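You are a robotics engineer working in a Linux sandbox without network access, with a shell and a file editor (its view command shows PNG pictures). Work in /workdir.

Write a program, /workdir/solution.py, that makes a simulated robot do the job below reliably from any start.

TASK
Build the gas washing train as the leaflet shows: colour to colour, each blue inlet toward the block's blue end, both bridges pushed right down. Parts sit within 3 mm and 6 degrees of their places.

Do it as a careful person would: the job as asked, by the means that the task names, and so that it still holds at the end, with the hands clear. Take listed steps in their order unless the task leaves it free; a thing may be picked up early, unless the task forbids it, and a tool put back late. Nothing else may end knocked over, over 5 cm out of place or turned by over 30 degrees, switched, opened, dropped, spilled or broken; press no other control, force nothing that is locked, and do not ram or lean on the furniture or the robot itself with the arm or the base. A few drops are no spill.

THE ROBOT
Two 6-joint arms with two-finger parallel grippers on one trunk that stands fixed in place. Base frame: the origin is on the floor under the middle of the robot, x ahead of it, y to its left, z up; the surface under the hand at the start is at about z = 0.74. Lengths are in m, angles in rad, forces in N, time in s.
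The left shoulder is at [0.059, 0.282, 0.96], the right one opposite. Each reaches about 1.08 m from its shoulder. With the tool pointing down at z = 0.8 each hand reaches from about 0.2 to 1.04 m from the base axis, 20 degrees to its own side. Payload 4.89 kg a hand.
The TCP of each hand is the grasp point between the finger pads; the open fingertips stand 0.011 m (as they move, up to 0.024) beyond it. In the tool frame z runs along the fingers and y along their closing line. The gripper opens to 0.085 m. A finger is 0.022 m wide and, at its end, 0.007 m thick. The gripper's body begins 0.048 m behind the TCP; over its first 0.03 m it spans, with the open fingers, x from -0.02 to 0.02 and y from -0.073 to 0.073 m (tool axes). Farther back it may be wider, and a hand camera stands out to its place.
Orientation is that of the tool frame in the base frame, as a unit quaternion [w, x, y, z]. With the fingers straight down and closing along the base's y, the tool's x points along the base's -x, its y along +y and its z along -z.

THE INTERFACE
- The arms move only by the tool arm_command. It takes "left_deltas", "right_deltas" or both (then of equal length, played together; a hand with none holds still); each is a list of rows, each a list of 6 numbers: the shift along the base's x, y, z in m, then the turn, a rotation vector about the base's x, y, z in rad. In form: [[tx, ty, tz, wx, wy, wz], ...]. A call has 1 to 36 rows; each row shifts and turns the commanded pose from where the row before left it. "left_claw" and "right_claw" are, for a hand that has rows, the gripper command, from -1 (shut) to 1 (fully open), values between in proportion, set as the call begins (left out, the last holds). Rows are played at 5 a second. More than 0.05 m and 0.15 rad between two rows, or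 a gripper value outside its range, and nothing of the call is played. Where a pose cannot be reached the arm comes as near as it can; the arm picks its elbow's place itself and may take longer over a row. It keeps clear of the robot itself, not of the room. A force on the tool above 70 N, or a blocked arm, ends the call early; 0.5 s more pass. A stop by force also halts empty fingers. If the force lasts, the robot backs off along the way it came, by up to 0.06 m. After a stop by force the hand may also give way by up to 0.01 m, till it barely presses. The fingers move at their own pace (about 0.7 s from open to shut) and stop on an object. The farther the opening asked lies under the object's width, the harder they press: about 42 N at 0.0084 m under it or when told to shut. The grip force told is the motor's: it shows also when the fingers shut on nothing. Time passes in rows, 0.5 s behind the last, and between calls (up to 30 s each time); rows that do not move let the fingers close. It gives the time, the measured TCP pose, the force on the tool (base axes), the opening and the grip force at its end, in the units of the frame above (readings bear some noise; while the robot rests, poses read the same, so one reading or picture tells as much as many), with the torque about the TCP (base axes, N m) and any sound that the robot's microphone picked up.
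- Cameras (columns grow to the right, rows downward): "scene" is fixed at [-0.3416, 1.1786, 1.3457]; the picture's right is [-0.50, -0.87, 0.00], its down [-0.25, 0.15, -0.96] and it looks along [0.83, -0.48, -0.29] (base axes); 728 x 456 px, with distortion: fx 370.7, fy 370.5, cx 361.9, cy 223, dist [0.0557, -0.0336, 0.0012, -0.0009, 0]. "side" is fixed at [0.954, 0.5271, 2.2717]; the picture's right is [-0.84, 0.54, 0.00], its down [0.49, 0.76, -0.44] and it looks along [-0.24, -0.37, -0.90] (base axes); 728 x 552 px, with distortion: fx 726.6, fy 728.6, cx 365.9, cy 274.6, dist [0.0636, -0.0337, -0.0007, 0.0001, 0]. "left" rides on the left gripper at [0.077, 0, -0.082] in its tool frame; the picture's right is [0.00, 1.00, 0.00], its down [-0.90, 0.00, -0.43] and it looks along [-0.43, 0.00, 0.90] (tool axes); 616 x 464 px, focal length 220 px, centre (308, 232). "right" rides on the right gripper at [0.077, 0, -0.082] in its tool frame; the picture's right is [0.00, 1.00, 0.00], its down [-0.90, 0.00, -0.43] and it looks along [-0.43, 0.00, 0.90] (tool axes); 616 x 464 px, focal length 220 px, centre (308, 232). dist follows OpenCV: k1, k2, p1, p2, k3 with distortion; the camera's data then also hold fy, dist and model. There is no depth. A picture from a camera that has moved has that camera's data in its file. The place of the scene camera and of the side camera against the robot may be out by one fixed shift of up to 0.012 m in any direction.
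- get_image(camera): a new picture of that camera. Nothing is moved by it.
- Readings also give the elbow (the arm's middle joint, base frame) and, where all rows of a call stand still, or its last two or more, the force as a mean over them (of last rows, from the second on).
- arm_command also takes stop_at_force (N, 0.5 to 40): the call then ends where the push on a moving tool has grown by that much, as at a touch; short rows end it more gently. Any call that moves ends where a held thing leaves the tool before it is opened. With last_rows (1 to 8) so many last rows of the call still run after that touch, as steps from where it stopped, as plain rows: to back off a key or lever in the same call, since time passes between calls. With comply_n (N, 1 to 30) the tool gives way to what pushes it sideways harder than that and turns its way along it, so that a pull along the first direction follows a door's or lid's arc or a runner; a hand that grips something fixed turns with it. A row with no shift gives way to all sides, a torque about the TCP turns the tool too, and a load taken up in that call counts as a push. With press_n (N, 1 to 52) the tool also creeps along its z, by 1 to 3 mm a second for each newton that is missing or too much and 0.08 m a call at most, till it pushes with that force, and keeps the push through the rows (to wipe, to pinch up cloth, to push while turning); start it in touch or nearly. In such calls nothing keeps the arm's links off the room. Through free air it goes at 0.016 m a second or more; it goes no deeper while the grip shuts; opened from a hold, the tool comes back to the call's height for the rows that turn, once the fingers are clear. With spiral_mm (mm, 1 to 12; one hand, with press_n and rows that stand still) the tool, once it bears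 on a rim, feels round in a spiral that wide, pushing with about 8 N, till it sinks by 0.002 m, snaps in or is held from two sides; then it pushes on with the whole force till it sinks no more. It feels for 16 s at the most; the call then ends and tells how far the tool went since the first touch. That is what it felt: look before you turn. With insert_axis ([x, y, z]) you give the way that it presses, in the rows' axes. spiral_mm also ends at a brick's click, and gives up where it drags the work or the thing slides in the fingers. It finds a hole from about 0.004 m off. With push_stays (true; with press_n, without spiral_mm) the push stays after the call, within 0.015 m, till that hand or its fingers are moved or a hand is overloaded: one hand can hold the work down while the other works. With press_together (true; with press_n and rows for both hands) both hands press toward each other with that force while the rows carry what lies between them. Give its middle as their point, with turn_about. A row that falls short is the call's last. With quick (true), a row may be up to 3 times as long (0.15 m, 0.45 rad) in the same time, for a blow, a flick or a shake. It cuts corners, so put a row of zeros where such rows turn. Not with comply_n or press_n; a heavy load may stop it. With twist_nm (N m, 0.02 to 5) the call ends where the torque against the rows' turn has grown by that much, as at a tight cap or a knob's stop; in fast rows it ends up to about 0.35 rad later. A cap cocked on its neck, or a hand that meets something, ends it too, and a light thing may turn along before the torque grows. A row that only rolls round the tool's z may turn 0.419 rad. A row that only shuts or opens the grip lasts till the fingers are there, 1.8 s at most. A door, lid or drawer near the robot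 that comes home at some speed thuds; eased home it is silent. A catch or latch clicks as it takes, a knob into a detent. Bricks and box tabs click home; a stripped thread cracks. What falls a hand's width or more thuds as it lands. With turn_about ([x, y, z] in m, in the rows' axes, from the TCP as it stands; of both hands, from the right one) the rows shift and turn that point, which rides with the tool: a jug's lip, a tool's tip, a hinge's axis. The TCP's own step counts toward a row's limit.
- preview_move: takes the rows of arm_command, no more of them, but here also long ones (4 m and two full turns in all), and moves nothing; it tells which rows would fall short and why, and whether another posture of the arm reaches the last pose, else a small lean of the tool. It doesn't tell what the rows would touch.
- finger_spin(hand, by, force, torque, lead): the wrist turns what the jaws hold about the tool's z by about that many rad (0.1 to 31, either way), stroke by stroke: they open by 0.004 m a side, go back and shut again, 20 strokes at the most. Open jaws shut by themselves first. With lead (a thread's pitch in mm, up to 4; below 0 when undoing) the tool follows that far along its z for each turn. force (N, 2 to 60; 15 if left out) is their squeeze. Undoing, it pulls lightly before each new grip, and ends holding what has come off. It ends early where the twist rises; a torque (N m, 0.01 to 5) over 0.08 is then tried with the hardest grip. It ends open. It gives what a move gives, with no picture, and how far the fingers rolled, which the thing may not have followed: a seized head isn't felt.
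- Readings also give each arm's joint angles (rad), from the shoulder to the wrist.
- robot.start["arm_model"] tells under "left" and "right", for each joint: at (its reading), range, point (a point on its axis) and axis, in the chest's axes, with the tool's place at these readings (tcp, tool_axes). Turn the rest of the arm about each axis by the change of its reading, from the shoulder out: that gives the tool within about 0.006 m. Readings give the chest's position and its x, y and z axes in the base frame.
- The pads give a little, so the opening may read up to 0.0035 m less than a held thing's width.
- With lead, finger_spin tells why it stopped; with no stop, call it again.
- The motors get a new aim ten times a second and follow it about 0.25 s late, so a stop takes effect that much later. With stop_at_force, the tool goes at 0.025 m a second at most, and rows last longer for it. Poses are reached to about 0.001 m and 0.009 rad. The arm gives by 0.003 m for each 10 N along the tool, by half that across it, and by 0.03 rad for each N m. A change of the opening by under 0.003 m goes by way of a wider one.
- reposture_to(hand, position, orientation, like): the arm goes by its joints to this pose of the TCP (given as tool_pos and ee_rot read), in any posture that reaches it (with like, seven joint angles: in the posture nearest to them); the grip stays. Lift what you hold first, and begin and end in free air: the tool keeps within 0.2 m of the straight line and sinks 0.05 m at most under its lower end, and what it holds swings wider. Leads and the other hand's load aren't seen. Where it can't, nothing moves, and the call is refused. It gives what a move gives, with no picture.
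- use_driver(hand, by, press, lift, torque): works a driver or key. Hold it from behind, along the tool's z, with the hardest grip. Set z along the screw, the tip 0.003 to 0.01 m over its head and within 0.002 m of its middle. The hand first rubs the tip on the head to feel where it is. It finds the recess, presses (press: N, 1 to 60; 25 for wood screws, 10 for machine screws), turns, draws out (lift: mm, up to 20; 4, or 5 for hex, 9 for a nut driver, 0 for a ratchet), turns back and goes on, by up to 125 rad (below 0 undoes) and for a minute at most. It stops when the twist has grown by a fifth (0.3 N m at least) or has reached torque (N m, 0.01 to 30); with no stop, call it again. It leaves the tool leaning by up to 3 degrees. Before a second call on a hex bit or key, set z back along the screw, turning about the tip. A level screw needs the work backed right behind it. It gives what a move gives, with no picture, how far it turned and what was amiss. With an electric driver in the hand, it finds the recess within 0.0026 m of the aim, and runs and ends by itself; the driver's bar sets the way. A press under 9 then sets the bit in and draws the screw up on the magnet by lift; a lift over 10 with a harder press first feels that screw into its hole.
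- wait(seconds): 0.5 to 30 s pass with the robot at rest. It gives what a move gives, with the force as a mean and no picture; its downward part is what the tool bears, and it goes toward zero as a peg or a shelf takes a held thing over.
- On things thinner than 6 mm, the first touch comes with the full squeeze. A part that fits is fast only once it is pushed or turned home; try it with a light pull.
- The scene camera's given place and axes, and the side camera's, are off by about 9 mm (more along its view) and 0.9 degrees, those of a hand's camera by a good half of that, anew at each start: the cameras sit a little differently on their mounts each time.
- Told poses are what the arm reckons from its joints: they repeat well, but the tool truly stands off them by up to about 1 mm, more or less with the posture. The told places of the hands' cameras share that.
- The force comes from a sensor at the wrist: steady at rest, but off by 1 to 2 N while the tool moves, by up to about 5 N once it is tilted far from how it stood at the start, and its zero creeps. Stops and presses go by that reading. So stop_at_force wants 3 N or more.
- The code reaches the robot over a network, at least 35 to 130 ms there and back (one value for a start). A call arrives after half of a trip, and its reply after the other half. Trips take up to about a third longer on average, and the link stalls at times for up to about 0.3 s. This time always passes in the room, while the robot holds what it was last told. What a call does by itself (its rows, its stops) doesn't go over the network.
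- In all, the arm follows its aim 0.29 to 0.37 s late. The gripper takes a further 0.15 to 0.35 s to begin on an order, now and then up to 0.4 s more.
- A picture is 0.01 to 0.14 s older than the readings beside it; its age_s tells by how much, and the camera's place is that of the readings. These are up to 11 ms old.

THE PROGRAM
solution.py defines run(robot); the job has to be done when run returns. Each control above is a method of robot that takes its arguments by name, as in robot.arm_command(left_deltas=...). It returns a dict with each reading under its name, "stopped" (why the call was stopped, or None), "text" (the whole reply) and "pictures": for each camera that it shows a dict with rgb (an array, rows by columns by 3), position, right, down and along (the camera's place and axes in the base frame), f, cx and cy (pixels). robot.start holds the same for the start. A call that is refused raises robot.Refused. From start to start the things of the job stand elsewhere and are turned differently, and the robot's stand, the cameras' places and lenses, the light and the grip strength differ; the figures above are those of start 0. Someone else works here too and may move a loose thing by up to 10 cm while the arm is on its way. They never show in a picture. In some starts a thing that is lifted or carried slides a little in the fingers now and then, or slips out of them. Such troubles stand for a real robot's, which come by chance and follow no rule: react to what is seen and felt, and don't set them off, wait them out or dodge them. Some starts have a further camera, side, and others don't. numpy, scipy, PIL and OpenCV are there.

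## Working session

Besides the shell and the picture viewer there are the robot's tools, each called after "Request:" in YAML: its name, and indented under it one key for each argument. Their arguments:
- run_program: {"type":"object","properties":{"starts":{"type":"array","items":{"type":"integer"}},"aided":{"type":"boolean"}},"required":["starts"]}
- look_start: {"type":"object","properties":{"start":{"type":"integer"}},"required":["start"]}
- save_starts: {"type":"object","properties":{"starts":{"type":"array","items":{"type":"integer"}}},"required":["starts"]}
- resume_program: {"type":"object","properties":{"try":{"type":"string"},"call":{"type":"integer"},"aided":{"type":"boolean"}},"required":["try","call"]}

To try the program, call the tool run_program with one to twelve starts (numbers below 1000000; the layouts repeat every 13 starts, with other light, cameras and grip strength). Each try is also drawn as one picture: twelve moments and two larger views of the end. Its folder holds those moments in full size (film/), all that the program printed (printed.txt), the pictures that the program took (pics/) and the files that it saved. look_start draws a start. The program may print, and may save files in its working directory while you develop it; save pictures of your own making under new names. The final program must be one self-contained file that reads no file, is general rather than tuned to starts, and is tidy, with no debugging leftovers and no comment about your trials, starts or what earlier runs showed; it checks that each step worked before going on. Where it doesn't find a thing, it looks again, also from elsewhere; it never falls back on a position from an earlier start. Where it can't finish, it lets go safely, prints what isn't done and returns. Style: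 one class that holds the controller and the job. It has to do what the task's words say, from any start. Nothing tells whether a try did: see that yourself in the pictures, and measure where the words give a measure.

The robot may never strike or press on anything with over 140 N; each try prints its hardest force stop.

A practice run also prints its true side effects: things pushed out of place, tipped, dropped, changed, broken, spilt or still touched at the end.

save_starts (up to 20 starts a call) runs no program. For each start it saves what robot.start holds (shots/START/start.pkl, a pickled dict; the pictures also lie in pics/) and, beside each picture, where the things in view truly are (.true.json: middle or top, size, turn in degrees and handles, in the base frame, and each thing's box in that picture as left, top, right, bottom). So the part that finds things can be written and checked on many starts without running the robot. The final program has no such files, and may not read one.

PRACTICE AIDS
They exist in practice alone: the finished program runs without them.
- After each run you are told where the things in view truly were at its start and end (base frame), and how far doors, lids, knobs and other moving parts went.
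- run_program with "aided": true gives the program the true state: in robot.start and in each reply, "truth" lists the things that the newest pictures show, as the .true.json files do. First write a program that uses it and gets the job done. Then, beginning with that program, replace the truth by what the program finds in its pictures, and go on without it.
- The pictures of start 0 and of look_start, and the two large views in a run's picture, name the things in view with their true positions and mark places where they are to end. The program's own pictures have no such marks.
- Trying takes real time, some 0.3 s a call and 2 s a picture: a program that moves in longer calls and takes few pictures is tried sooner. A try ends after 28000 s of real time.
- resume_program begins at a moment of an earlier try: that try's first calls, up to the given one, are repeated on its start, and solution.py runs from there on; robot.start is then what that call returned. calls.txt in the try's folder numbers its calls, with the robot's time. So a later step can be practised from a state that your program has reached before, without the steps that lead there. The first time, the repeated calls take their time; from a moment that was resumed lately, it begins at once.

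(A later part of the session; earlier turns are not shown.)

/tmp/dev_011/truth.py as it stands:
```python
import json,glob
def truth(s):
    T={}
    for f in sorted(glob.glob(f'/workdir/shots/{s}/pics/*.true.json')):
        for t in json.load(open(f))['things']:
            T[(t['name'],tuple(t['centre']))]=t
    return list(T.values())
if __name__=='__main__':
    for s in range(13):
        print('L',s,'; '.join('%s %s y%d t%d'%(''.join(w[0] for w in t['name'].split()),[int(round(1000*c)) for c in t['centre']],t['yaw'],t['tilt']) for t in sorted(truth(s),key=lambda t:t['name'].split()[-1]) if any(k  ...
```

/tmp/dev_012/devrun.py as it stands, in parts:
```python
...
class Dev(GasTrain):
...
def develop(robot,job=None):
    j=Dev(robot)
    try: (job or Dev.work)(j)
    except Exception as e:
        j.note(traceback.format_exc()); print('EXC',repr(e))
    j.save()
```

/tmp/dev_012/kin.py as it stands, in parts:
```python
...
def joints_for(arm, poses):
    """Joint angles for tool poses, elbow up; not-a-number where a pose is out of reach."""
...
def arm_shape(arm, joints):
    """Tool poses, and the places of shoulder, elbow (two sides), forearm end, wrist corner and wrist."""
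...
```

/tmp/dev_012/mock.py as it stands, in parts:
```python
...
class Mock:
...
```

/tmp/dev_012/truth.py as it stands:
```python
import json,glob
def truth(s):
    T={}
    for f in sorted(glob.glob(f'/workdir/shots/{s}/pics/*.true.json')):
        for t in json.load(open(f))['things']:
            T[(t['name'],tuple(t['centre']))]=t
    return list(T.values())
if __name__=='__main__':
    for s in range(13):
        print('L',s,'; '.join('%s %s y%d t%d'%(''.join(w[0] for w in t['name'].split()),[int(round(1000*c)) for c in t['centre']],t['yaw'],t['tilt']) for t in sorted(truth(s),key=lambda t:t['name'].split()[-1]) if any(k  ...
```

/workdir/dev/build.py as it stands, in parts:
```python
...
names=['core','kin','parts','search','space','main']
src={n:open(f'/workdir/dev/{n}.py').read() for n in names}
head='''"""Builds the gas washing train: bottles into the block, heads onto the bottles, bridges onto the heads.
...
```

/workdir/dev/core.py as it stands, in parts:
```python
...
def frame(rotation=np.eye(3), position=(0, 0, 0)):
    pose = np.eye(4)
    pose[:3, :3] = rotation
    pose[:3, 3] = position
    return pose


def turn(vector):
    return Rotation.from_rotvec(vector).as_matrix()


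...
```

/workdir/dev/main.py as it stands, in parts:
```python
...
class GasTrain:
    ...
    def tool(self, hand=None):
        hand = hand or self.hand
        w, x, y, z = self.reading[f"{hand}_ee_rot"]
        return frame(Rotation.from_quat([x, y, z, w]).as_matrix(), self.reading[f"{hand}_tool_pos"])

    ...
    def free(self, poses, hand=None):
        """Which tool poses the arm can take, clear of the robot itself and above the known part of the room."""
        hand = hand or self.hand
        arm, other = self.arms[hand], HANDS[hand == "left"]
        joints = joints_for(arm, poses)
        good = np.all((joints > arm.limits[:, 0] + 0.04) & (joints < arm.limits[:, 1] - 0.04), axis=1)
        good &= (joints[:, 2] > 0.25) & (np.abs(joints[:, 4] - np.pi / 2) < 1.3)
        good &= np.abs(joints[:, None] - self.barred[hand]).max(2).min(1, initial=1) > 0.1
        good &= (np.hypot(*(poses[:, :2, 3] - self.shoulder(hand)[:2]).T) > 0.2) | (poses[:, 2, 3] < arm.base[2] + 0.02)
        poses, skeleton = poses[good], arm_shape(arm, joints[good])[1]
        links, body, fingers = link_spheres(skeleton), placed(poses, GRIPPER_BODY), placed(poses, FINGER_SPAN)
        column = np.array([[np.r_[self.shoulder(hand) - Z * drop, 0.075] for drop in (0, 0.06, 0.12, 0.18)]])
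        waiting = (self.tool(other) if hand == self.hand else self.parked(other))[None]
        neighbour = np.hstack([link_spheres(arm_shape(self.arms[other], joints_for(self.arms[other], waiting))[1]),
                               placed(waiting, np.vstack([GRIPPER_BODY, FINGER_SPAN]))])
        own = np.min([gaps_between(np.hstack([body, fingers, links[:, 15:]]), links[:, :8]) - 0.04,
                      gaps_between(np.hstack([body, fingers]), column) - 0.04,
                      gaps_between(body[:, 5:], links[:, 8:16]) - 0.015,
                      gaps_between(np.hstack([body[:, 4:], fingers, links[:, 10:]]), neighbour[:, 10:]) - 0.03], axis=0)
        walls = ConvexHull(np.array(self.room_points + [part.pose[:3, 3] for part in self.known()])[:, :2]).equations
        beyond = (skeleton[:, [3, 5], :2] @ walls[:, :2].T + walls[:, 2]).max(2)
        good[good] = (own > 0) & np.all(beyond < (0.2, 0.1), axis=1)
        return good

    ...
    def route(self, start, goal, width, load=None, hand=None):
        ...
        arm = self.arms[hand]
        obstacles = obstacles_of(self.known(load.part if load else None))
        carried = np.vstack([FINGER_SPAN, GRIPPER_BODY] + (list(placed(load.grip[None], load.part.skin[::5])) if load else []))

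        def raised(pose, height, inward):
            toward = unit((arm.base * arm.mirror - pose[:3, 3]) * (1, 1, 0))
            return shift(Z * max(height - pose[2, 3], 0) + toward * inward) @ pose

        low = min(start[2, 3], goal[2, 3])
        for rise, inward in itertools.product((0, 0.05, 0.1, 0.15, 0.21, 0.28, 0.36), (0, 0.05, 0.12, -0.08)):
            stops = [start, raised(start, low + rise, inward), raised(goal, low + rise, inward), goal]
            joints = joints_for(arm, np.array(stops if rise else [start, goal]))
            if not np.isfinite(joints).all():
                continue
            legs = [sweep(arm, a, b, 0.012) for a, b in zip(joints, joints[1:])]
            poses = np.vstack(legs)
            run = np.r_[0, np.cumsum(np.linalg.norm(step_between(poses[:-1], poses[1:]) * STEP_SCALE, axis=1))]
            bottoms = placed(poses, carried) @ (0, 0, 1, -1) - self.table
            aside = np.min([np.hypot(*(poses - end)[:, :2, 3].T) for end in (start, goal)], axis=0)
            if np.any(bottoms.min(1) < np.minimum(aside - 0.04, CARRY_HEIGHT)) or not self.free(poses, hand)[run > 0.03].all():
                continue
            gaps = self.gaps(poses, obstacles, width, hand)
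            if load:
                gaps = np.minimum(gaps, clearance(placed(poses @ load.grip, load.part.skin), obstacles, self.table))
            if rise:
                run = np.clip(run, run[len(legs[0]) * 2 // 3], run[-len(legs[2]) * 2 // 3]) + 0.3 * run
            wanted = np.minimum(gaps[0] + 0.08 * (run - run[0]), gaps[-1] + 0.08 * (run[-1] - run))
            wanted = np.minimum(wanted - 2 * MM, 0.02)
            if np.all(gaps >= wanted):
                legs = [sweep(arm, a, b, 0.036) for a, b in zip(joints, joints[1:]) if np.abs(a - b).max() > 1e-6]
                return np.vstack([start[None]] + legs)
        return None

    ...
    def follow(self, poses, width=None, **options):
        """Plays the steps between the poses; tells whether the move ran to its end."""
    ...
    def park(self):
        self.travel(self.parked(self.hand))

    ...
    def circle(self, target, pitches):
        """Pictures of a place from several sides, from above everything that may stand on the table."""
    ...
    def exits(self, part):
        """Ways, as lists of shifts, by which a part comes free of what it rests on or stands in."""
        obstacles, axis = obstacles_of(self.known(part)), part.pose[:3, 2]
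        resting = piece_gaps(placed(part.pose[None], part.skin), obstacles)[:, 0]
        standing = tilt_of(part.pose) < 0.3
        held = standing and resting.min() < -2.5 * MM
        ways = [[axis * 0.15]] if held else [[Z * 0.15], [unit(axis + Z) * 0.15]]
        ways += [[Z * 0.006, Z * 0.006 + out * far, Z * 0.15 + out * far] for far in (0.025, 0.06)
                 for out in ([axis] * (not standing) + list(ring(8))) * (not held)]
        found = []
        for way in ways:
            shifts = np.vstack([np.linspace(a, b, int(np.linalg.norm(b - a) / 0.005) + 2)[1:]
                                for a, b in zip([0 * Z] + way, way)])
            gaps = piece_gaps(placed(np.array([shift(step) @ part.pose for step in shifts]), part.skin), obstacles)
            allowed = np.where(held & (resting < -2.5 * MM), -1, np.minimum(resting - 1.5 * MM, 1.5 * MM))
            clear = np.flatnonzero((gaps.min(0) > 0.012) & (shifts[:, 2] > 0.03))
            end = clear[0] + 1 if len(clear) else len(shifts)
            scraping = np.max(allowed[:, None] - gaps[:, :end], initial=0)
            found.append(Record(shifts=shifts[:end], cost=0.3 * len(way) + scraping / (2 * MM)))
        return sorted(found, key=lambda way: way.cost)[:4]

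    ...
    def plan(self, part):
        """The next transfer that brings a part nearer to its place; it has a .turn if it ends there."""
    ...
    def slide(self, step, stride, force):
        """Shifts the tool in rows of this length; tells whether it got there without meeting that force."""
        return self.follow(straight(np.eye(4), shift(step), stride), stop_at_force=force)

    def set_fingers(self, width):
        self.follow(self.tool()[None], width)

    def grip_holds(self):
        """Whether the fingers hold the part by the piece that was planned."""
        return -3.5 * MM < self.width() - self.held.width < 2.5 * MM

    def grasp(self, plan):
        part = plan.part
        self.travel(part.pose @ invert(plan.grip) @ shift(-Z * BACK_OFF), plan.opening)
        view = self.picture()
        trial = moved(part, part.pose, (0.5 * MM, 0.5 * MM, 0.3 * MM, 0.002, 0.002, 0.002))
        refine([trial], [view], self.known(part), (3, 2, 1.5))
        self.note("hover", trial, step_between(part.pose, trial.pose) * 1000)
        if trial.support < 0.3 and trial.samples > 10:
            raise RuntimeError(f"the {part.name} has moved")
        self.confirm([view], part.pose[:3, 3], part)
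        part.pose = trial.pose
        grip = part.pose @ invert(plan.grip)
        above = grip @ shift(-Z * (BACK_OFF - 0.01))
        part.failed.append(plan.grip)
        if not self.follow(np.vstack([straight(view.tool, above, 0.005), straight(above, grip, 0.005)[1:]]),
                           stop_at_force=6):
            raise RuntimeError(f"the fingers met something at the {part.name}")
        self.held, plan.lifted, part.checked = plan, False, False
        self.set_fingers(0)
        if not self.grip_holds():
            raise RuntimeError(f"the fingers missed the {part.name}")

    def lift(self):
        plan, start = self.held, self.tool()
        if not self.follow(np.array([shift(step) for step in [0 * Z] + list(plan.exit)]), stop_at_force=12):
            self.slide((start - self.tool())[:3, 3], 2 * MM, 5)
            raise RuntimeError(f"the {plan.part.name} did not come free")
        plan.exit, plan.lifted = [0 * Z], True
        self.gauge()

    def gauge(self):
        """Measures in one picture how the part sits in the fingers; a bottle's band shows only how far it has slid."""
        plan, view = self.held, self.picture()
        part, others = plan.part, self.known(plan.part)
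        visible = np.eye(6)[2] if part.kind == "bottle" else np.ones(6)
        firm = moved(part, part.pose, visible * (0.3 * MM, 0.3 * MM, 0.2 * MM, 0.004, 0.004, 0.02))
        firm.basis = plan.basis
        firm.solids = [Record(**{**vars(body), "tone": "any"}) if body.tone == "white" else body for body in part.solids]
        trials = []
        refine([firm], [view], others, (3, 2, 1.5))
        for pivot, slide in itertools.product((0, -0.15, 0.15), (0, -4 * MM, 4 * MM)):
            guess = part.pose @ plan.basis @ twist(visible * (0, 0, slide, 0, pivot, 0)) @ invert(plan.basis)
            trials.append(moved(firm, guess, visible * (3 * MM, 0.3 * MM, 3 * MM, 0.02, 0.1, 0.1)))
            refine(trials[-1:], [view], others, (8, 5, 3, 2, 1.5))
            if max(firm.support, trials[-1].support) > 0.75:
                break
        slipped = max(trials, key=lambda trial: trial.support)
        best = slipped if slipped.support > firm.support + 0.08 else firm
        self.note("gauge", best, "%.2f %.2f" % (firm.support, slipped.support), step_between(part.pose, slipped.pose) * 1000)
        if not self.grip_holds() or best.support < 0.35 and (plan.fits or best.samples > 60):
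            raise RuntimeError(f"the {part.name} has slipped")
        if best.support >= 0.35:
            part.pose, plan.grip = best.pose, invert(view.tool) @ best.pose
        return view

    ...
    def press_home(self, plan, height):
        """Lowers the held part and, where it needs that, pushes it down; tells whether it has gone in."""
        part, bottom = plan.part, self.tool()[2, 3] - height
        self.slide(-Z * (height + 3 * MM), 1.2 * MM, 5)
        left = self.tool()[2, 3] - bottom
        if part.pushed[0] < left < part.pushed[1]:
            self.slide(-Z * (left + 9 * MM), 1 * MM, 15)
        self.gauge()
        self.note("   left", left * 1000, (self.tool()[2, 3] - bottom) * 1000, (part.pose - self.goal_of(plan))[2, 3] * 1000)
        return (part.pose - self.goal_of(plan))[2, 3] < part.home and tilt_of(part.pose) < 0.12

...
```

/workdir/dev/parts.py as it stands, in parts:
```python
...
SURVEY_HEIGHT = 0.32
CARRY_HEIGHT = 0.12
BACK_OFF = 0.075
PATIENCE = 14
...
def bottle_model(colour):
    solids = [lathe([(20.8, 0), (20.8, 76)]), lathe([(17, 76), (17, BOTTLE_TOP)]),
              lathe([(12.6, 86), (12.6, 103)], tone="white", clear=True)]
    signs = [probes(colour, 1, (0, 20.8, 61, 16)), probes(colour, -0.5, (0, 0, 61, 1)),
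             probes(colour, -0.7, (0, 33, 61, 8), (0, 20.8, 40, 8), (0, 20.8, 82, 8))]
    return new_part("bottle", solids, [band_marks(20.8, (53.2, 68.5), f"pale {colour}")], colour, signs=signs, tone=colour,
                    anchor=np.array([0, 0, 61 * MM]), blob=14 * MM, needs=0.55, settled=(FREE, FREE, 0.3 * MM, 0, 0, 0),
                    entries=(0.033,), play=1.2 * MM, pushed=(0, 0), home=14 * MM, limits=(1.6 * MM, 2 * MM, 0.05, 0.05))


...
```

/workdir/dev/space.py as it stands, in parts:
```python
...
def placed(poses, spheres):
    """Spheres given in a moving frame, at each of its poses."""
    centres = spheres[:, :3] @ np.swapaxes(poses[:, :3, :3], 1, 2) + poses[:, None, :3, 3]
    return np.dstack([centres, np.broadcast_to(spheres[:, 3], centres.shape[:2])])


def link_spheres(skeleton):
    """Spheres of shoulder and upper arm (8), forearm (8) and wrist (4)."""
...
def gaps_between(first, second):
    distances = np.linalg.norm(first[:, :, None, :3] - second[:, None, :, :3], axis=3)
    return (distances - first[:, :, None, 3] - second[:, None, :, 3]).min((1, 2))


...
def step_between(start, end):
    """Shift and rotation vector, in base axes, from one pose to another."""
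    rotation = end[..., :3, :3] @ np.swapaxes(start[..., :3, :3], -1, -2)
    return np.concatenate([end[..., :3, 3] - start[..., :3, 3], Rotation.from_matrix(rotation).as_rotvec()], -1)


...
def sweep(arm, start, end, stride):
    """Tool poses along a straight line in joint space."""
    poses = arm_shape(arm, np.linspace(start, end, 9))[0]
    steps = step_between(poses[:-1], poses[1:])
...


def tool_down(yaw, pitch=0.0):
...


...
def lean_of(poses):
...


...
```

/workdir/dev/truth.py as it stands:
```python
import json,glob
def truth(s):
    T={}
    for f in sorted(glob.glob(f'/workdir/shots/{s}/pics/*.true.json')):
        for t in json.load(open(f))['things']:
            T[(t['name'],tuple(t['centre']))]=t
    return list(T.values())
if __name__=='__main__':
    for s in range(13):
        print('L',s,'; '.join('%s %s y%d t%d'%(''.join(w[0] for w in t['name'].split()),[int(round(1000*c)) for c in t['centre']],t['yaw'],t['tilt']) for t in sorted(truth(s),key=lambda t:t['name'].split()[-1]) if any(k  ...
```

```bash
cd /workdir; python3 - <<'E'
import sys; sys.path.insert(0,'/workdir/dev'); from ed import *
sub('parts','pushed=(0, 0), home=14 * MM,','pushed=(5 * MM, 28 * MM), home=14 * MM,')
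sub('parts','CARRY_HEIGHT = 0.12\n','TRAVEL_HEIGHT, CARRY_HEIGHT = 0.12, 0.02\n')
sub('main','''        if part.pushed[0] < left < part.pushed[1]:
            self.slide(-Z * (left + 9 * MM), 1 * MM, 15)
''','''        if part.pushed[0] < left < part.pushed[1] and part.kind == "bottle":
            self.follow(self.tool()[None], press_n=9, spiral_mm=4, insert_axis=[0, 0, -1])
        elif part.pushed[0] < left < part.pushed[1]:
            self.slide(-Z * (left + 9 * MM), 1 * MM, 15)
''')
sub('main','"""Lowers the held part and, where it needs that, pushes it down; tells whether it has gone in."""','"""Lowers the held part and, where it needs that, feels it in or pushes it down; tells whether it is in."""')
sub('main','''        low = min(start[2, 3], goal[2, 3])
        for rise, inward in itertools.product((0, 0.05, 0.1, 0.15, 0.21, 0.28, 0.36), (0, 0.05, 0.12, -0.08)):
''','''        low, headroom = min(start[2, 3], goal[2, 3]), CARRY_HEIGHT if load else TRAVEL_HEIGHT
        ways = itertools.product((0.025, 0.05, 0.075, 0.1, 0.125, 0.16, 0.21, 0.28, 0.36), (0, 0.05, 0.12, -0.08))
        for rise, inward in [(0, 0)] + sorted(ways, key=lambda way: way[0] + abs(way[1]) * (2 if load else 0.5)):
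''')
sub('main','np.minimum(aside - 0.04, CARRY_HEIGHT))','np.minimum(aside - 0.04, headroom))')
sub('main','''                legs = [sweep(arm, a, b, 0.036) for a, b in zip(joints, joints[1:]) if np.abs(a - b).max() > 1e-6]
''','''                stride = 0.025 if load else 0.036
                legs = [sweep(arm, a, b, stride) for a, b in zip(joints, joints[1:]) if np.abs(a - b).max() > 1e-6]
''')
sub('main','(shifts[:, 2] > 0.03))','(shifts[:, 2] > 0.018))')
sub('main','''            self.slide((start - self.tool())[:3, 3], 2 * MM, 5)
''','''            self.set_fingers(0)
            if self.grip_holds():
                self.slide((start - self.tool())[:3, 3], 2 * MM, 5)
''')
sub('main','''        visible = np.eye(6)[2] if part.kind == "bottle" else np.ones(6)
''','''        visible = np.eye(6)[2] if part.kind == "bottle" and plan.grip[2, 2] < -0.9 else np.ones(6)
''')
sub('main','''"""Measures in one picture how the part sits in the fingers; a bottle's band shows only how far it has slid."""''','''"""Measures in one picture how the part sits in the fingers; a bottle seen end on shows only its slide."""''')
E
grep -h "would m\|out of reach" runs/01[1-3]_*/notes.txt | cut -c1-230 | head -20; grep -B3 "did not arrive" runs/01[1-3]_*/notes.txt | grep "move\|PLAN\|DELIVER" | cut -c1-220
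```

```text
[255 p103 t531]   move 17 8 [0.4663, -0.1601, 0.8741] F [0.1, 0.0, -2.6] w 0.0439  ['right hand out of reach, approached as far as the arm can: row 6 (row 6: the arm would mee', ]
[107 p43 t259]   move 33 None [0.3674, -0.0142, 0.8173] F [-0.8, 0.5, 0.7] w 0.0491  ['right hand out of reach, approached as far as the arm can: row 32 (row 32: the arm would m', ]
[157 p64 t411]   move 23 None [0.3766, -0.0309, 0.8231] F [-0.8, 0.2, -0.1] w 0.0491  ['right hand out of reach, approached as far as the arm can: row 22 (row 22: the arm would m', ]
runs/011_start0/notes.txt-[115 p43 t286]   move 27 5 [0.5303, -0.0662, 0.8689] F [-1.9, -1.4, 0.3] w 0.0336 stopped in row 26 F 
runs/012_start3/notes.txt-[106 p43 t251] PLAN <yellow head [451.4  13.2 758.4] yaw -106.5 tilt 82.2 sup 0.00/0> right 6.652e-18 1.709 lean 1.016 0.4189
runs/012_start3/notes.txt-[107 p43 t259]   move 33 None [0.3674, -0.0142, 0.8173] F [-0.8, 0.5, 0.7] w 0.0491  ['right hand out of reach, approached as far as the arm can: row 32 (row 32: the arm would m', ]
runs/012_start3/notes.txt-[156 p64 t404] PLAN <yellow head [458.8   1.8 758. ] yaw 142.7 tilt 82.8 sup 0.00/0> right 3.166e-17 1.825 lean 1.026 0.4189
runs/012_start3/notes.txt-[157 p64 t411]   move 23 None [0.3766, -0.0309, 0.8231] F [-0.8, 0.2, -0.1] w 0.0491  ['right hand out of reach, approached as far as the arm can: row 22 (row 22: the arm would m', ]
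```

```bash
cd /workdir; cat > /tmp/a.py <<'E'
import sys; sys.path.insert(0,'dev')
from mock import *
for run,idx in (('012_start3',(44,65)),('012_start1',(104,)),('011_start0',(44,))):
    D=pickle.load(open(f'runs/{run}/log.pkl','rb'))
    print(D['start']['arm_model']['right']['point'],) if run=='012_start3' else 0
import re,glob
for f in glob.glob('runs/*/calls.txt'):
    pass
E
python3 /tmp/a.py; grep -rho "the arm would m[a-z ']*" runs/*/printed.txt runs/*/notes.txt runs/*/calls.txt 2>/dev/null | sort | uniq -c; grep -n -A3 "did not arrive" runs/011_start0/notes.txt | cut -c1-200; grep -n -B6 "did not arrive" runs/011_start0/notes.txt | cut -c1-200
```

```text
[[0.06, -0.42, 0.0], [0.0309, -0.2851, 0.0], [0.0309, -0.2851, 0.0], [0.0803, -0.4085, 0.4244], [0.4599, -0.3266, 0.3708], [0.4331, -0.2025, 0.3708], [0.531, -0.1813, 0.271]]
      2 the arm would m'
      1 the arm would mee'
      2 the arm would meet the robot's body
91:[118 p43 t293] SETBACK the arm did not arrive
92-[127 p47 t313] standing <block [ 600.6 -120.5  740. ] yaw -45.9 tilt 0.0 sup 0.96/740>
93-[127 p47 t313] standing <rack [599.4  89.7 739.9] yaw -43.2 tilt 0.0 sup 0.97/909>
94-[135 p51 t329] standing <rack [598.5  89.7 739.8] yaw -43.2 tilt 0.0 sup 0.95/1931>
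85-[113 p43 t279] gauge <red head [549.2 -65.6 882.3] yaw 44.2 tilt 0.2 sup 0.83/186> 0.83 0.82 [ 0.  -0.  -0.   0.6  1.7 -2.9]
86-[113 p43 t279]    block <block [ 602.1 -120.8  740.3] yaw -45.8 tilt 0.0 sup 0.76/117>
87-[113 p43 t279]    host <red bottle [549.2 -66.5 749.9] yaw 0.1 tilt 0.0 sup 0.21/52> [ 0. -0.  0.  0.  0. -0.]
88-[113 p43 t279]    error [-0.1 -0.7  0.7 -1.6  3.8  0.1]
89-[115 p43 t286]   move 27 5 [0.5303, -0.0662, 0.8689] F [-1.9, -1.4, 0.3] w 0.0336 stopped in row 26 F 
90-[115 p43 t286]    left 1.141
91:[118 p43 t293] SETBACK the arm did not arrive
```

```bash
cd /workdir; cat > dev/x_prev.py <<'E'

def probe(j):
    rng=np.random.default_rng(0); out=[]
    j.room_points+= [np.array(p) for p in ((0.9,0.4,0),(0.9,-0.9,0),(0.1,-0.9,0),(0.1,0.5,0))]
    j.hand='left'; j.park(); j.hand='right'; j.park()
    arm=j.arms['right']; n=0
    while n<420:
        a=rng.uniform(-1.5,0.5); r=rng.uniform(0.33,0.62); lean=rng.uniform(0.2,1.6); az=a+rng.normal(0,0.9)
        R=turn(Z*az)@turn(Y*-lean)@tool_down(rng.choice([0,np.pi])+rng.normal(0,.3))
        pose=frame(R,(r*np.cos(a),r*np.sin(a),rng.uniform(0.77,0.95)))
        if not j.free(pose[None])[0]: continue
        q=joints_for(arm,pose); sk=arm_shape(arm,q)[1]
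        if np.hypot(*sk[3:,:2].T).min()>0.4: continue
        path=arm_shape(arm,np.linspace(joints_for(arm,j.tool()),q,13))[0]; path[0]=j.tool()
        try: rep=j.robot.preview_move(right_deltas=step_between(path[:-1],path[1:]).tolist())
        except j.robot.Refused as e: print(e); continue
        out.append((path,q,rep['text'])); n+=1
    pickle.dump(out,open('prev.pkl','wb'))
def run(robot): develop(robot,probe)
E
python3 dev/build.py dev dev/x_prev.py
```

```text
1841 lines; longest 290
```

Request:
run_program:
  starts: [3]
  aided: true

```text
start 3: the program ran to its end; ended at 69 s after 422 calls; force stops 0; side effects: none; picture: runs/015_start3/film.png
truly, at the start (base frame, m): bottle block middle [0.582, -0.17, 0.757], turned 155.0 degrees; red banded gas bottle middle [0.796, -0.284, 0.792], turned -167.0 degrees; red bottle head middle [0.653, 0.126, 0.843], turned -45.0 degrees; yellow banded gas bottle middle [0.668, 0.218, 0.792], turned 31.0 degrees; yellow bottle head middle [0.466, 0.019, 0.755], turned -105.0 degrees; green banded gas bottle middle [0.441, -0.033, 0.792], turned -75.0 degrees; green bottle head middle [0.707, 0.205, 0.754], turned 3.0 degrees; glass bridge middle [0.629, 0.01, 0.775], turned 46.0 degrees; glass bridge middle [0.697, 0.059, 0.781], turned 45.0 degrees; right hotplate plug middle [0.663, 0.494, 0.786], turned -45.0 degrees; head rack middle [0.638, 0.062, 0.79], turned -45.0 degrees; red wash bottle cap middle [0.765, 0.737, 1.046], turned -87.0 degrees; ethanol wash bottle middle [0.762, 0.705, 0.99], turned -87.0 degrees; coil spring middle [0.702, 0.731, 0.915], turned -133.0 degrees
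truly, at the end (base frame, m): bottle block middle [0.582, -0.17, 0.757], turned 155.0 degrees; red banded gas bottle middle [0.796, -0.284, 0.792], turned -167.0 degrees; red bottle head middle [0.653, 0.126, 0.843], turned -45.0 degrees; yellow banded gas bottle middle [0.668, 0.218, 0.792], turned 31.0 degrees; yellow bottle head middle [0.466, 0.019, 0.755], turned -105.0 degrees; green banded gas bottle middle [0.441, -0.033, 0.792], turned -75.0 degrees; green bottle head middle [0.707, 0.205, 0.754], turned 3.0 degrees; glass bridge middle [0.629, 0.01, 0.775], turned 46.0 degrees; glass bridge middle [0.697, 0.059, 0.781], turned 45.0 degrees
real time 134 s, cpu 6 s
```

```bash
cd /workdir; cat > /tmp/a.py <<'E'
import sys,re,collections; sys.path.insert(0,'dev')
from mock import *
P=pickle.load(open('runs/015_start3/prev.pkl','rb')); j=Dev(Mock(3)); arm=j.arms['right']
print(collections.Counter(re.sub(r'[-\d.]+','#',t)[:150] for _,_,t in P).most_common(8))
rows=[]
for path,q,t in P:
    sk=arm_shape(arm,q)[1]; bad='meet' in t
    rows.append((bad,*sk[5],*sk[4],*sk[3],*q,*path[-1][:3,3],lean_of(path[-1])))
R=np.array(rows); np.set_printoptions(precision=3)
print(R[:,0].sum())
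import matplotlib
E
python3 /tmp/a.py 2>&1 | cut -c1-1500
```

```text
[('every row is in reach', 382), ("right hand would fall short: row # (row #: the arm would meet the robot's body; short by # m and # rad; no clear posture reaches the last pose from he", 21), ("right hand would fall short: row #, # (row #: the arm would meet the robot's body; short by # m and # rad; no clear posture reaches the last pose from", 7), ("right hand would fall short: row #, #, # (row #: the arm would meet the robot's body; short by # m and # rad; no clear posture reaches the last pose f", 5), ("right hand would fall short: row # (row #: the arm would meet the robot's body; short by # m and # rad; another posture of the arm reaches the last po", 2), ('right hand would fall short: row # (row #: the arm would meet the other arm; short by # m and # rad; no clear posture reaches the last pose from here;', 2), ("right hand would fall short: row #, # (row #: the arm would meet the robot's body; short by # m and # rad; another posture of the arm reaches the last", 1)]
38.0
Traceback (most recent call last):
  File "/tmp/a.py", line 11, in <module>
    import matplotlib
ModuleNotFoundError: No module named 'matplotlib'
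```

```bash
cd /workdir; sed -i 's/^import matplotlib//' /tmp/a.py; cat >> /tmp/a.py <<'E'
im=np.full((800,1500,3),255,'u1')
for (path,q,t),r in zip(P,R):
    col=(0,0,255) if 'body' in t else (255,0,0) if 'other' in t else (0,160,0)
    for k,off in ((1,0),(4,500),(7,1000)):
        cv2.circle(im,(int(off+60+r[k]*1000),int(300-r[k+1]*1000)),3,col,-1)
for off in (0,500,1000): cv2.drawMarker(im,(off+60,300),(0,0,0)); [cv2.circle(im,(off+60,300),r,(200,200,200)) for r in (100,200,300)]
cv2.imwrite('v/a.png',im)
for r in R[R[:,0]>0][:40:3]: print(r[1:10],r[16:])
E
python3 /tmp/a.py | tail -13
```

```text
[ 0.266 -0.136  0.947  0.182 -0.188  0.929  0.252 -0.302  0.929] [ 0.398 -0.316  0.853  1.172]
[0.145 0.142 0.979 0.108 0.052 0.959 0.232 0.001 0.959] [0.363 0.071 0.902 1.247]
[0.283 0.251 1.019 0.237 0.169 0.985 0.354 0.103 0.985] [0.481 0.192 0.894 1.026]
[0.099 0.223 0.892 0.072 0.126 0.892 0.201 0.09  0.892] [0.32  0.161 0.814 1.244]
[ 0.226  0.019  0.805  0.22   0.011  0.705  0.327 -0.07   0.705] [0.467 0.001 0.791 1.516]
[ 0.189 -0.135  0.917  0.143 -0.174  0.837  0.23  -0.276  0.837] [ 0.396 -0.124  0.792  1.029]
[ 0.43   0.038  0.96   0.353 -0.022  0.939  0.435 -0.127  0.939] [ 0.581 -0.119  0.856  1.124]
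[ 0.2   -0.014  0.931  0.168 -0.055  0.845  0.275 -0.136  0.845] [ 0.429 -0.057  0.868  1.307]
[0.249 0.196 0.96  0.204 0.115 0.922 0.321 0.05  0.922] [0.461 0.12  0.872 1.199]
[ 0.173 -0.119  0.98   0.102 -0.19   0.975  0.196 -0.285  0.975] [ 0.331 -0.272  0.879  1.14 ]
[ 0.158  0.013  0.867  0.134 -0.027  0.778  0.25  -0.094  0.778] [0.355 0.114 0.771 1.161]
[ 0.287 -0.064  0.936  0.21  -0.126  0.922  0.294 -0.23   0.922] [ 0.436 -0.228  0.84   1.163]
[ 0.227 -0.024  0.964  0.166 -0.094  0.925  0.267 -0.182  0.925] [ 0.418 -0.136  0.866  1.157]
```

View /workdir/v/a.png

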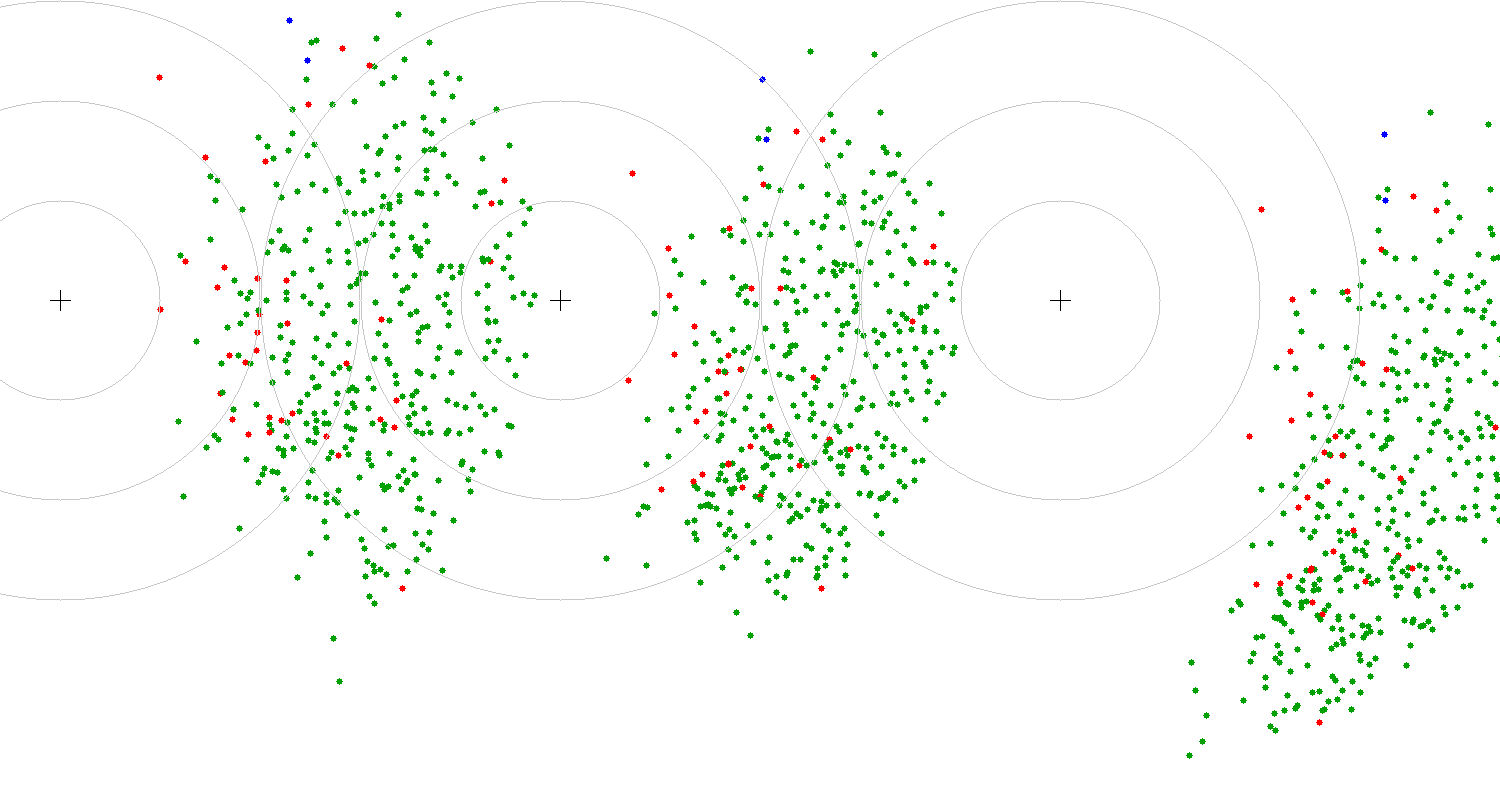

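```bash
cd /workdir; cat > /tmp/a.py <<'E'
import sys,re,collections; sys.path.insert(0,'dev')
from mock import *
P=pickle.load(open('runs/015_start3/prev.pkl','rb')); j=Dev(Mock(3)); arm=j.arms['right']
np.set_printoptions(precision=2)
Q=np.array([q for _,q,_ in P]); bad=np.array(['body' in t for _,_,t in P])
poses,sk=arm_shape(arm,Q); links=link_spheres(sk); body=placed(poses,GRIPPER_BODY)
F={'cam-fore':gaps_between(body[:,5:8],links[:,8:16]),'back-fore':gaps_between(body[:,8:],links[:,8:16]),'body-fore':gaps_between(body[:,:5],links[:,8:16]),'wrist-upper':gaps_between(links[:,15:],links[:,:8]),'body-upper':gaps_between(body,links[:,:8]),
 'trunk':np.hypot(*sk[:,3:,:2].T).min(0),'elbow':Q[:,2],'bend':Q[:,3],'swing':Q[:,4],'roll':Q[:,5]}
for k,v in F.items(): print(k,'bad',np.quantile(v[bad],[0,.25,.5,.75,1]),'good',np.quantile(v[~bad],[0,.02,.1,.5,1]))
im=np.full((700,1400,3),255,'u1')
for q,b,f in zip(Q,bad,F['cam-fore']):
    cv2.circle(im,(int(250+q[3]*110),int(q[4]*200)),3,(0,0,255) if b else (0,160,0),-1)
    cv2.circle(im,(int(1000+q[5]*100),int(q[4]*200)),3,(0,0,255) if b else (0,160,0),-1)
cv2.imwrite('v/a.png',im)
for q,(p,_,t),f,g in zip(Q[bad],[p for p,b in zip(P,bad) if b],F['cam-fore'][bad],F['trunk'][bad]): print(q,'%.3f %.2f'%(f,g),re.findall(r'short: row ([\d, ]+)',t),re.findall(r'short by (\S+) m and (\S+)',t))
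E
python3 /tmp/a.py
```

```text
cam-fore bad [0.02 0.04 0.06 0.07 0.16] good [0.02 0.02 0.05 0.12 0.23]
back-fore bad [0.02 0.03 0.04 0.06 0.15] good [0.02 0.03 0.05 0.11 0.22]
body-fore bad [-0.    0.02  0.02  0.03  0.07] good [0.01 0.03 0.04 0.06 0.1 ]
wrist-upper bad [0.07 0.12 0.17 0.22 0.28] good [0.05 0.05 0.09 0.2  0.28]
body-upper bad [0.13 0.18 0.21 0.3  0.39] good [0.07 0.11 0.16 0.27 0.39]
trunk bad [0.1  0.18 0.23 0.28 0.39] good [0.1  0.15 0.2  0.3  0.4 ]
elbow bad [1.49 1.94 2.25 2.42 2.67] good [1.08 1.39 1.66 2.19 2.73]
bend bad [1.6  2.81 3.33 4.14 4.63] good [0.74 1.21 1.95 2.87 4.71]
swing bad [1.36 2.4  2.66 2.74 2.86] good [0.45 0.98 1.45 1.97 2.67]
roll bad [-3.01 -1.85  0.59  1.3   3.01] good [-3.01 -2.96 -2.57  0.16  3.01]
[ 0.55  0.56  2.58  3.33  2.73 -1.67] 0.028 0.26 ['12 '] [('0.027', '0.175')]
[ 0.87  0.97  2.33  4.63  2.37 -0.07] 0.021 0.18 ['12 '] [('0.058', '0.122')]
[ 1.14  0.85  2.07  4.11  2.63 -2.69] 0.051 0.11 ['12 '] [('0.014', '0.035')]
[1.18 0.65 1.96 2.82 2.81 1.71] 0.075 0.12 ['10, 11, 12 '] [('0.035', '0.087')]
[-0.01  0.44  2.65  2.47  2.8   1.57] 0.071 0.39 ['10, 11, 12 '] [('0.01', '0.087')]
[0.97 1.   1.95 4.41 2.48 2.99] 0.065 0.19 ['12 '] [('0.015', '0.07')]
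[1.06 0.82 1.49 2.66 2.56 1.23] 0.080 0.29 ['12 '] [('0.011', '0.017')]
[1.14 0.53 2.36 3.57 2.75 0.6 ] 0.025 0.10 ['12 '] [('0.011', '0.035')]
[ 1.05  0.4   2.27  2.78  2.65 -2.13] 0.061 0.13 ['11, 12 '] [('0.011', '0.052')]
[1.3  0.89 1.72 2.6  2.81 1.62] 0.071 0.15 ['10, 11, 12 '] [('0.053', '0.105')]
[ 1.08  0.8   1.86  3.36  2.63 -2.37] 0.072 0.18 ['12 '] [('0.046', '0.122')]
[0.92 1.25 1.8  4.52 2.56 0.24] 0.019 0.22 ['12 '] [('0.045', '0.087')]
[ 0.71  0.71  2.19  2.42  2.84 -1.88] 0.047 0.27 ['10, 11, 12 '] [('0.006', '0.035')]
[ 0.9   0.91  2.22  4.18  2.02 -0.05] 0.066 0.18 ['12 '] [('0.037', '0.07')]
[0.7  0.94 2.51 4.38 2.12 0.04] 0.060 0.23 ['12 '] [('0.04', '0.087')]
[0.54 0.76 2.3  3.76 2.77 0.61] 0.021 0.30 ['12 '] [('0.023', '0.087')]
[ 0.66  0.72  1.9   2.83  2.68 -1.65] 0.031 0.35 ['12 '] [('0.037', '0.122')]
[0.51 0.87 2.38 3.65 2.73 1.65] 0.080 0.29 ['12 '] [('0.026', '0.14')]
[0.92 1.01 2.19 4.58 1.71 3.01] 0.126 0.17 ['12 '] [('0.068', '0.262')]
[ 0.92  0.87  2.19  4.09  2.61 -2.74] 0.059 0.18 ['12 '] [('0.018', '0.052')]
[ 0.87  0.84  2.23  4.39  1.36 -3.01] 0.162 0.19 ['12 '] [('0.004', '0.017')]
[0.87 0.37 2.45 2.12 2.28 2.35] 0.131 0.18 ['12 '] [('0.004', '0.017')]
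[1.06 0.84 1.7  2.94 2.74 0.8 ] 0.041 0.23 ['11, 12 '] [('0.048', '0.087')]
[1.01 0.94 1.49 2.94 2.63 0.84] 0.055 0.31 ['12 '] [('0.075', '0.122')]
[ 0.75  0.67  1.65  2.05  2.73 -1.84] 0.045 0.38 ['11, 12 '] [('0.019', '0.07')]
[0.78 0.32 2.67 3.04 2.71 1.3 ] 0.068 0.21 ['11, 12 '] [('0.015', '0.087')]
[0.67 1.07 2.41 4.5  2.42 0.83] 0.073 0.24 ['12 '] [('0.048', '0.157')]
[ 0.67  0.21  2.52  1.91  2.05 -0.62] 0.036 0.23 ['12 '] [('0.029', '0.122')]
[ 1.04  1.05  2.07  4.22  2.09 -2.82] 0.106 0.14 ['11, 12 '] [('0.014', '0.052')]
[0.67 0.66 2.45 4.13 2.76 0.58] 0.022 0.24 ['12 '] [('0.043', '0.157')]
[0.48 0.78 2.54 3.81 2.71 0.67] 0.034 0.28 ['12 '] [('0.013', '0.052')]
[ 0.68  0.6   2.38  3.12  2.73 -2.01] 0.054 0.24 ['11, 12 '] [('0.025', '0.157')]
[0.7  0.78 2.59 3.23 2.86 1.43] 0.060 0.23 ['10, 11, 12 '] [('0.023', '0.14')]
[ 0.48  0.36  2.31  1.6   1.92 -2.86] 0.137 0.33 ['12 '] [('0.007', '0.07')]
[0.85 0.6  2.35 3.34 2.69 1.05] 0.059 0.19 ['11, 12 '] [('0.011', '0.035')]
[0.73 0.69 1.71 2.92 2.67 1.3 ] 0.072 0.37 ['11, 12 '] [('0.015', '0.035')]
```

View /workdir/v/a.png

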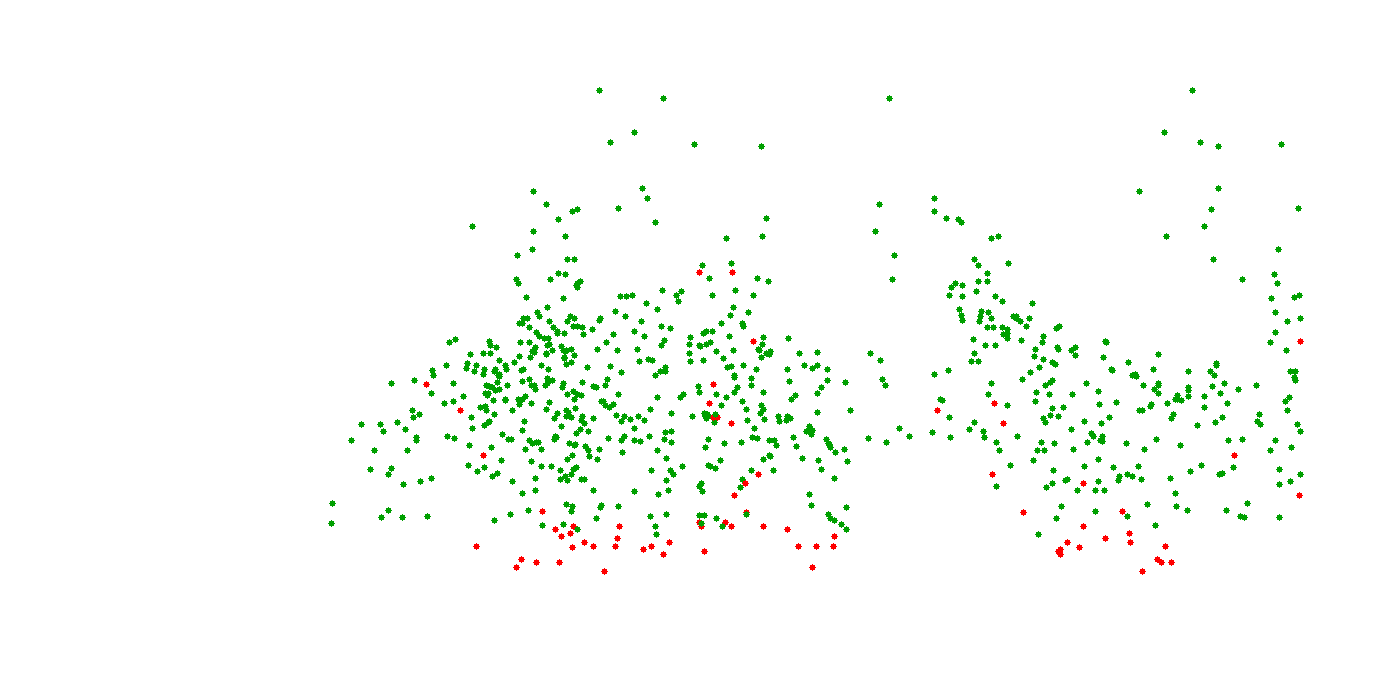

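```bash
cd /workdir; cat > /tmp/a.py <<'E'
import sys,re,collections; sys.path.insert(0,'dev')
from mock import *
P=pickle.load(open('runs/015_start3/prev.pkl','rb')); j=Dev(Mock(3)); arm=j.arms['right']
np.set_printoptions(precision=3)
Q=np.array([q for _,q,_ in P]); bad=np.array(['body' in t for _,_,t in P]); k=Q[:,4]<2.54; Q=Q[k]; bad=bad[k]
poses,sk=arm_shape(arm,Q)
for i in np.argsort(np.hypot(*sk[:,4,:2].T))[:60]: 
    if bad[i] or sk[i,4,2]<0.93: print('BAD' if bad[i] else '   ',sk[i,4],sk[i,5],sk[i,3],Q[i,1:])
print()
for i in np.flatnonzero(bad&(np.hypot(*sk[:,4,:2].T)>.2)): print(sk[i,4],sk[i,5],sk[i,3],Q[i,1:])
E
python3 /tmp/a.py
```

```text
    [ 0.116 -0.008  0.926] [0.15  0.061 0.99 ] [ 0.236 -0.068  0.926] [ 0.663  2.136  3.492  2.144 -2.456]
BAD [ 0.134 -0.027  0.778] [0.158 0.013 0.867] [ 0.25  -0.094  0.778] [ 1.054  2.068  4.217  2.088 -2.824]
    [0.132 0.064 0.886] [0.157 0.119 0.965] [0.254 0.008 0.886] [ 0.834  1.9    3.652  2.352 -2.263]
    [ 0.158 -0.041  0.907] [0.187 0.001 0.993] [ 0.269 -0.117  0.907] [ 0.693  2.2    3.928  2.335 -2.9  ]
    [ 0.161 -0.061  0.887] [ 0.198 -0.01   0.966] [ 0.268 -0.141  0.887] [0.739 2.243 3.88  1.477 2.992]
BAD [ 0.158 -0.071  0.793] [ 0.17  -0.056  0.892] [ 0.265 -0.152  0.793] [1.014 2.189 4.581 1.707 3.006]
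BAD [ 0.166 -0.072  0.827] [ 0.197 -0.033  0.914] [ 0.271 -0.156  0.827] [ 0.915  2.224  4.181  2.018 -0.052]
    [0.181 0.012 0.92 ] [0.212 0.059 1.004] [ 0.293 -0.061  0.92 ] [0.711 2.036 3.728 1.857 2.954]
BAD [ 0.136 -0.121  0.984] [ 0.186 -0.063  0.919] [ 0.239 -0.207  0.984] [0.372 2.449 2.12  2.278 2.349]
BAD [ 0.145 -0.111  0.814] [ 0.161 -0.093  0.912] [ 0.248 -0.198  0.814] [ 0.966  2.326  4.627  2.37  -0.071]
    [ 0.108 -0.157  0.925] [ 0.162 -0.093  0.98 ] [ 0.21  -0.243  0.925] [ 0.572  2.565  3.714  2.473 -1.903]
BAD [0.191 0.012 0.806] [0.198 0.021 0.905] [ 0.302 -0.063  0.806] [0.998 1.954 4.407 2.479 2.991]
BAD [ 0.181 -0.069  0.855] [ 0.196 -0.051  0.952] [ 0.283 -0.155  0.855] [ 0.835  2.227  4.39   1.36  -3.006]
    [ 0.146 -0.137  0.902] [ 0.173 -0.109  0.995] [ 0.243 -0.23   0.902] [0.665 2.472 4.313 2.216 0.545]
    [ 0.173 -0.121  0.926] [ 0.212 -0.082  1.01 ] [ 0.267 -0.216  0.926] [ 0.586  2.414  3.992  1.723 -2.933]
    [ 0.213 -0.046  0.747] [ 0.22  -0.038  0.847] [ 0.313 -0.135  0.747] [ 1.136  2.017  4.61   1.391 -2.907]

[ 0.143 -0.174  0.837] [ 0.189 -0.135  0.917] [ 0.23  -0.276  0.837] [0.944 2.514 4.381 2.118 0.039]
[ 0.168 -0.165  0.793] [ 0.209 -0.132  0.879] [ 0.251 -0.27   0.793] [1.074 2.408 4.503 2.416 0.83 ]
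[ 0.168 -0.163  1.015] [ 0.222 -0.121  0.942] [ 0.252 -0.268  1.015] [ 0.214  2.523  1.914  2.053 -0.622]
[ 0.291 -0.15   1.009] [ 0.334 -0.127  0.922] [ 0.352 -0.269  1.009] [ 0.36   2.307  1.605  1.921 -2.864]
```

```bash
cd /workdir; python3 - <<'E'
import sys; sys.path.insert(0,'/workdir/dev'); from ed import *
sub('main','good &= (joints[:, 2] > 0.25) & (np.abs(joints[:, 4] - np.pi / 2) < 1.3)','good &= (joints[:, 2] > 0.25) & (joints[:, 4] > 0.27) & (joints[:, 4] < 2.53)')
sub('main','''        good[good] = (own > 0) & np.all(beyond < (0.2, 0.1), axis=1)
''','''        at_trunk = (np.hypot(*skeleton[:, 4, :2].T) < 0.25) & (skeleton[:, 4, 2] < arm.base[2] - 0.08)
        good[good] = (own > 0) & ~at_trunk & np.all(beyond < (0.2, 0.1), axis=1)
''')
E
export OMP_NUM_THREADS=1; time (python3 dev/t4.py 0 1 2 3 4 5 > /tmp/o1.txt 2>&1 & python3 dev/t4.py 6 7 8 9 10 11 > /tmp/o2.txt 2>&1; wait); cat /tmp/o1.txt /tmp/o2.txt | sed 's/[ryg]bo r c0.5 l0.0 w42+16 | //g'
```

```text
L 0 rhe~ r c6.0 l2/2 w8+16 4s | rhe r c3.4 l15/75 w34+16 turn | yhe r c2.6 l14/65 w34+16 turn | ghe~ r c4.8 l9/9 w8+16 3s | ghe r c2.3 l27/55 w34+16 turn | bbr r c2.5 l33/30 w9+16 | bbr r c4.8 l3/75 w15+16
L 1 rhe~ r c4.3 l4/4 w24+16 3s | rhe r c2.4 l15/75 w34+16 | yhe r c1.3 l0/0 w34+16 | ghe~ r c7.1 l8/17 w6+16 3s | ghe r c2.6 l27/55 w34+16 turn | bbr r c0.5 l10/10 w9+16 | bbr r c0.5 l10/10 w9+16
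L 2 rhe r c2.4 l6/75 w34+16 | yhe r c1.2 l0/0 w34+16 | ghe r c3.1 l12/75 w34+16 turn | bbr r c0.5 l10/10 w9+16 | bbr r c1.1 l21/20 w9+16
L 3 rhe r c1.0 l1/0 w34+16 | yhe r c2.5 l27/55 w34+16 turn | ghe~ r c3.9 l8/9 w34+16 5s | ghe r c2.5 l17/65 w34+16 | bbr r c0.8 l19/20 w9+16 | bbr r c0.4 l1/0 w9+16
L 4 rhe r c4.5 l23/75 w34+8 | yhe r c1.5 l12/12 w34+16 | ghe r c1.2 l0/0 w34+16 | bbr r c0.5 l9/10 w9+16 | bbr r c2.5 l14/15 w15+16
L 5 gbo r c0.6 l12/12 w42+16 | rhe r c2.9 l16/75 w34+16 | yhe r c2.9 l7/75 w34+16 turn | ghe~ r c4.9 l17/17 w8+16 4s | ghe r c2.5 l27/55 w34+16 turn | bbr r c0.4 l1/0 w9+16 | bbr r c1.2 l32/30 w9+16
L 6 rhe r c4.4 l21/75 w34+16 turn | yhe~ r c8.3 l15/15 w6+8 4s | yhe r c2.6 l17/65 w34+16 turn | ghe r c3.3 l8/75 w34+16 turn | bbr r c0.5 l2/0 w9+16 | bbr r c1.4 l31/30 w9+16
L 7 rhe r c1.6 l12/12 w34+16 | yhe r c2.8 l22/65 w34+16 | ghe r c1.3 l0/0 w34+16 | bbr r c0.6 l10/10 w9+16 | bbr r c1.1 l19/20 w9+16
L 8 rhe r c1.4 l33/45 w34+16 | yhe r c1.6 l37/45 w34+16 | ghe~ r c6.0 l38/40 w8+16 3s | ghe r c2.8 l27/55 w34+16 turn | bbr r c0.5 l9/10 w9+16 | bbr r c2.5 l23/23 w9+16
L 9 rhe~ l c6.1 l3/2 w6+16 5s | rhe r c3.3 l15/75 w34+16 turn | yhe r c1.5 l12/12 w34+16 | ghe r c1.2 l0/0 w34+16 | bbr r c0.5 l10/10 w9+16 | bbr r c2.9 l29/46 w9+16
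L 10 rbo r c0.6 l12/12 w42+16 | rhe~ r c4.1 l5/5 w34+16 4s | rhe r c3.5 l16/75 w34+16 turn | yhe r c3.5 l15/75 w34+16 turn | ghe r c1.2 l0/0 w34+16 | bbr r c0.5 l10/10 w9+16 | bbr r c0.5 l10/10 w9+16
L 11 gbo r c0.6 l12/12 w42+16 | rhe r c2.5 l8/75 w34+16 | yhe r c4.3 l55/25 w8+16 | ghe r c4.1 l62/25 w8+16 | bbr r c0.5 l10/10 w9+16 | bbr r c2.0 l30/30 w9+16
real	1m8.603s
user	2m7.821s
sys	0m1.434s
```

```bash
cd /workdir; python3 dev/build.py dev
```

```text
1823 lines; longest 290
```

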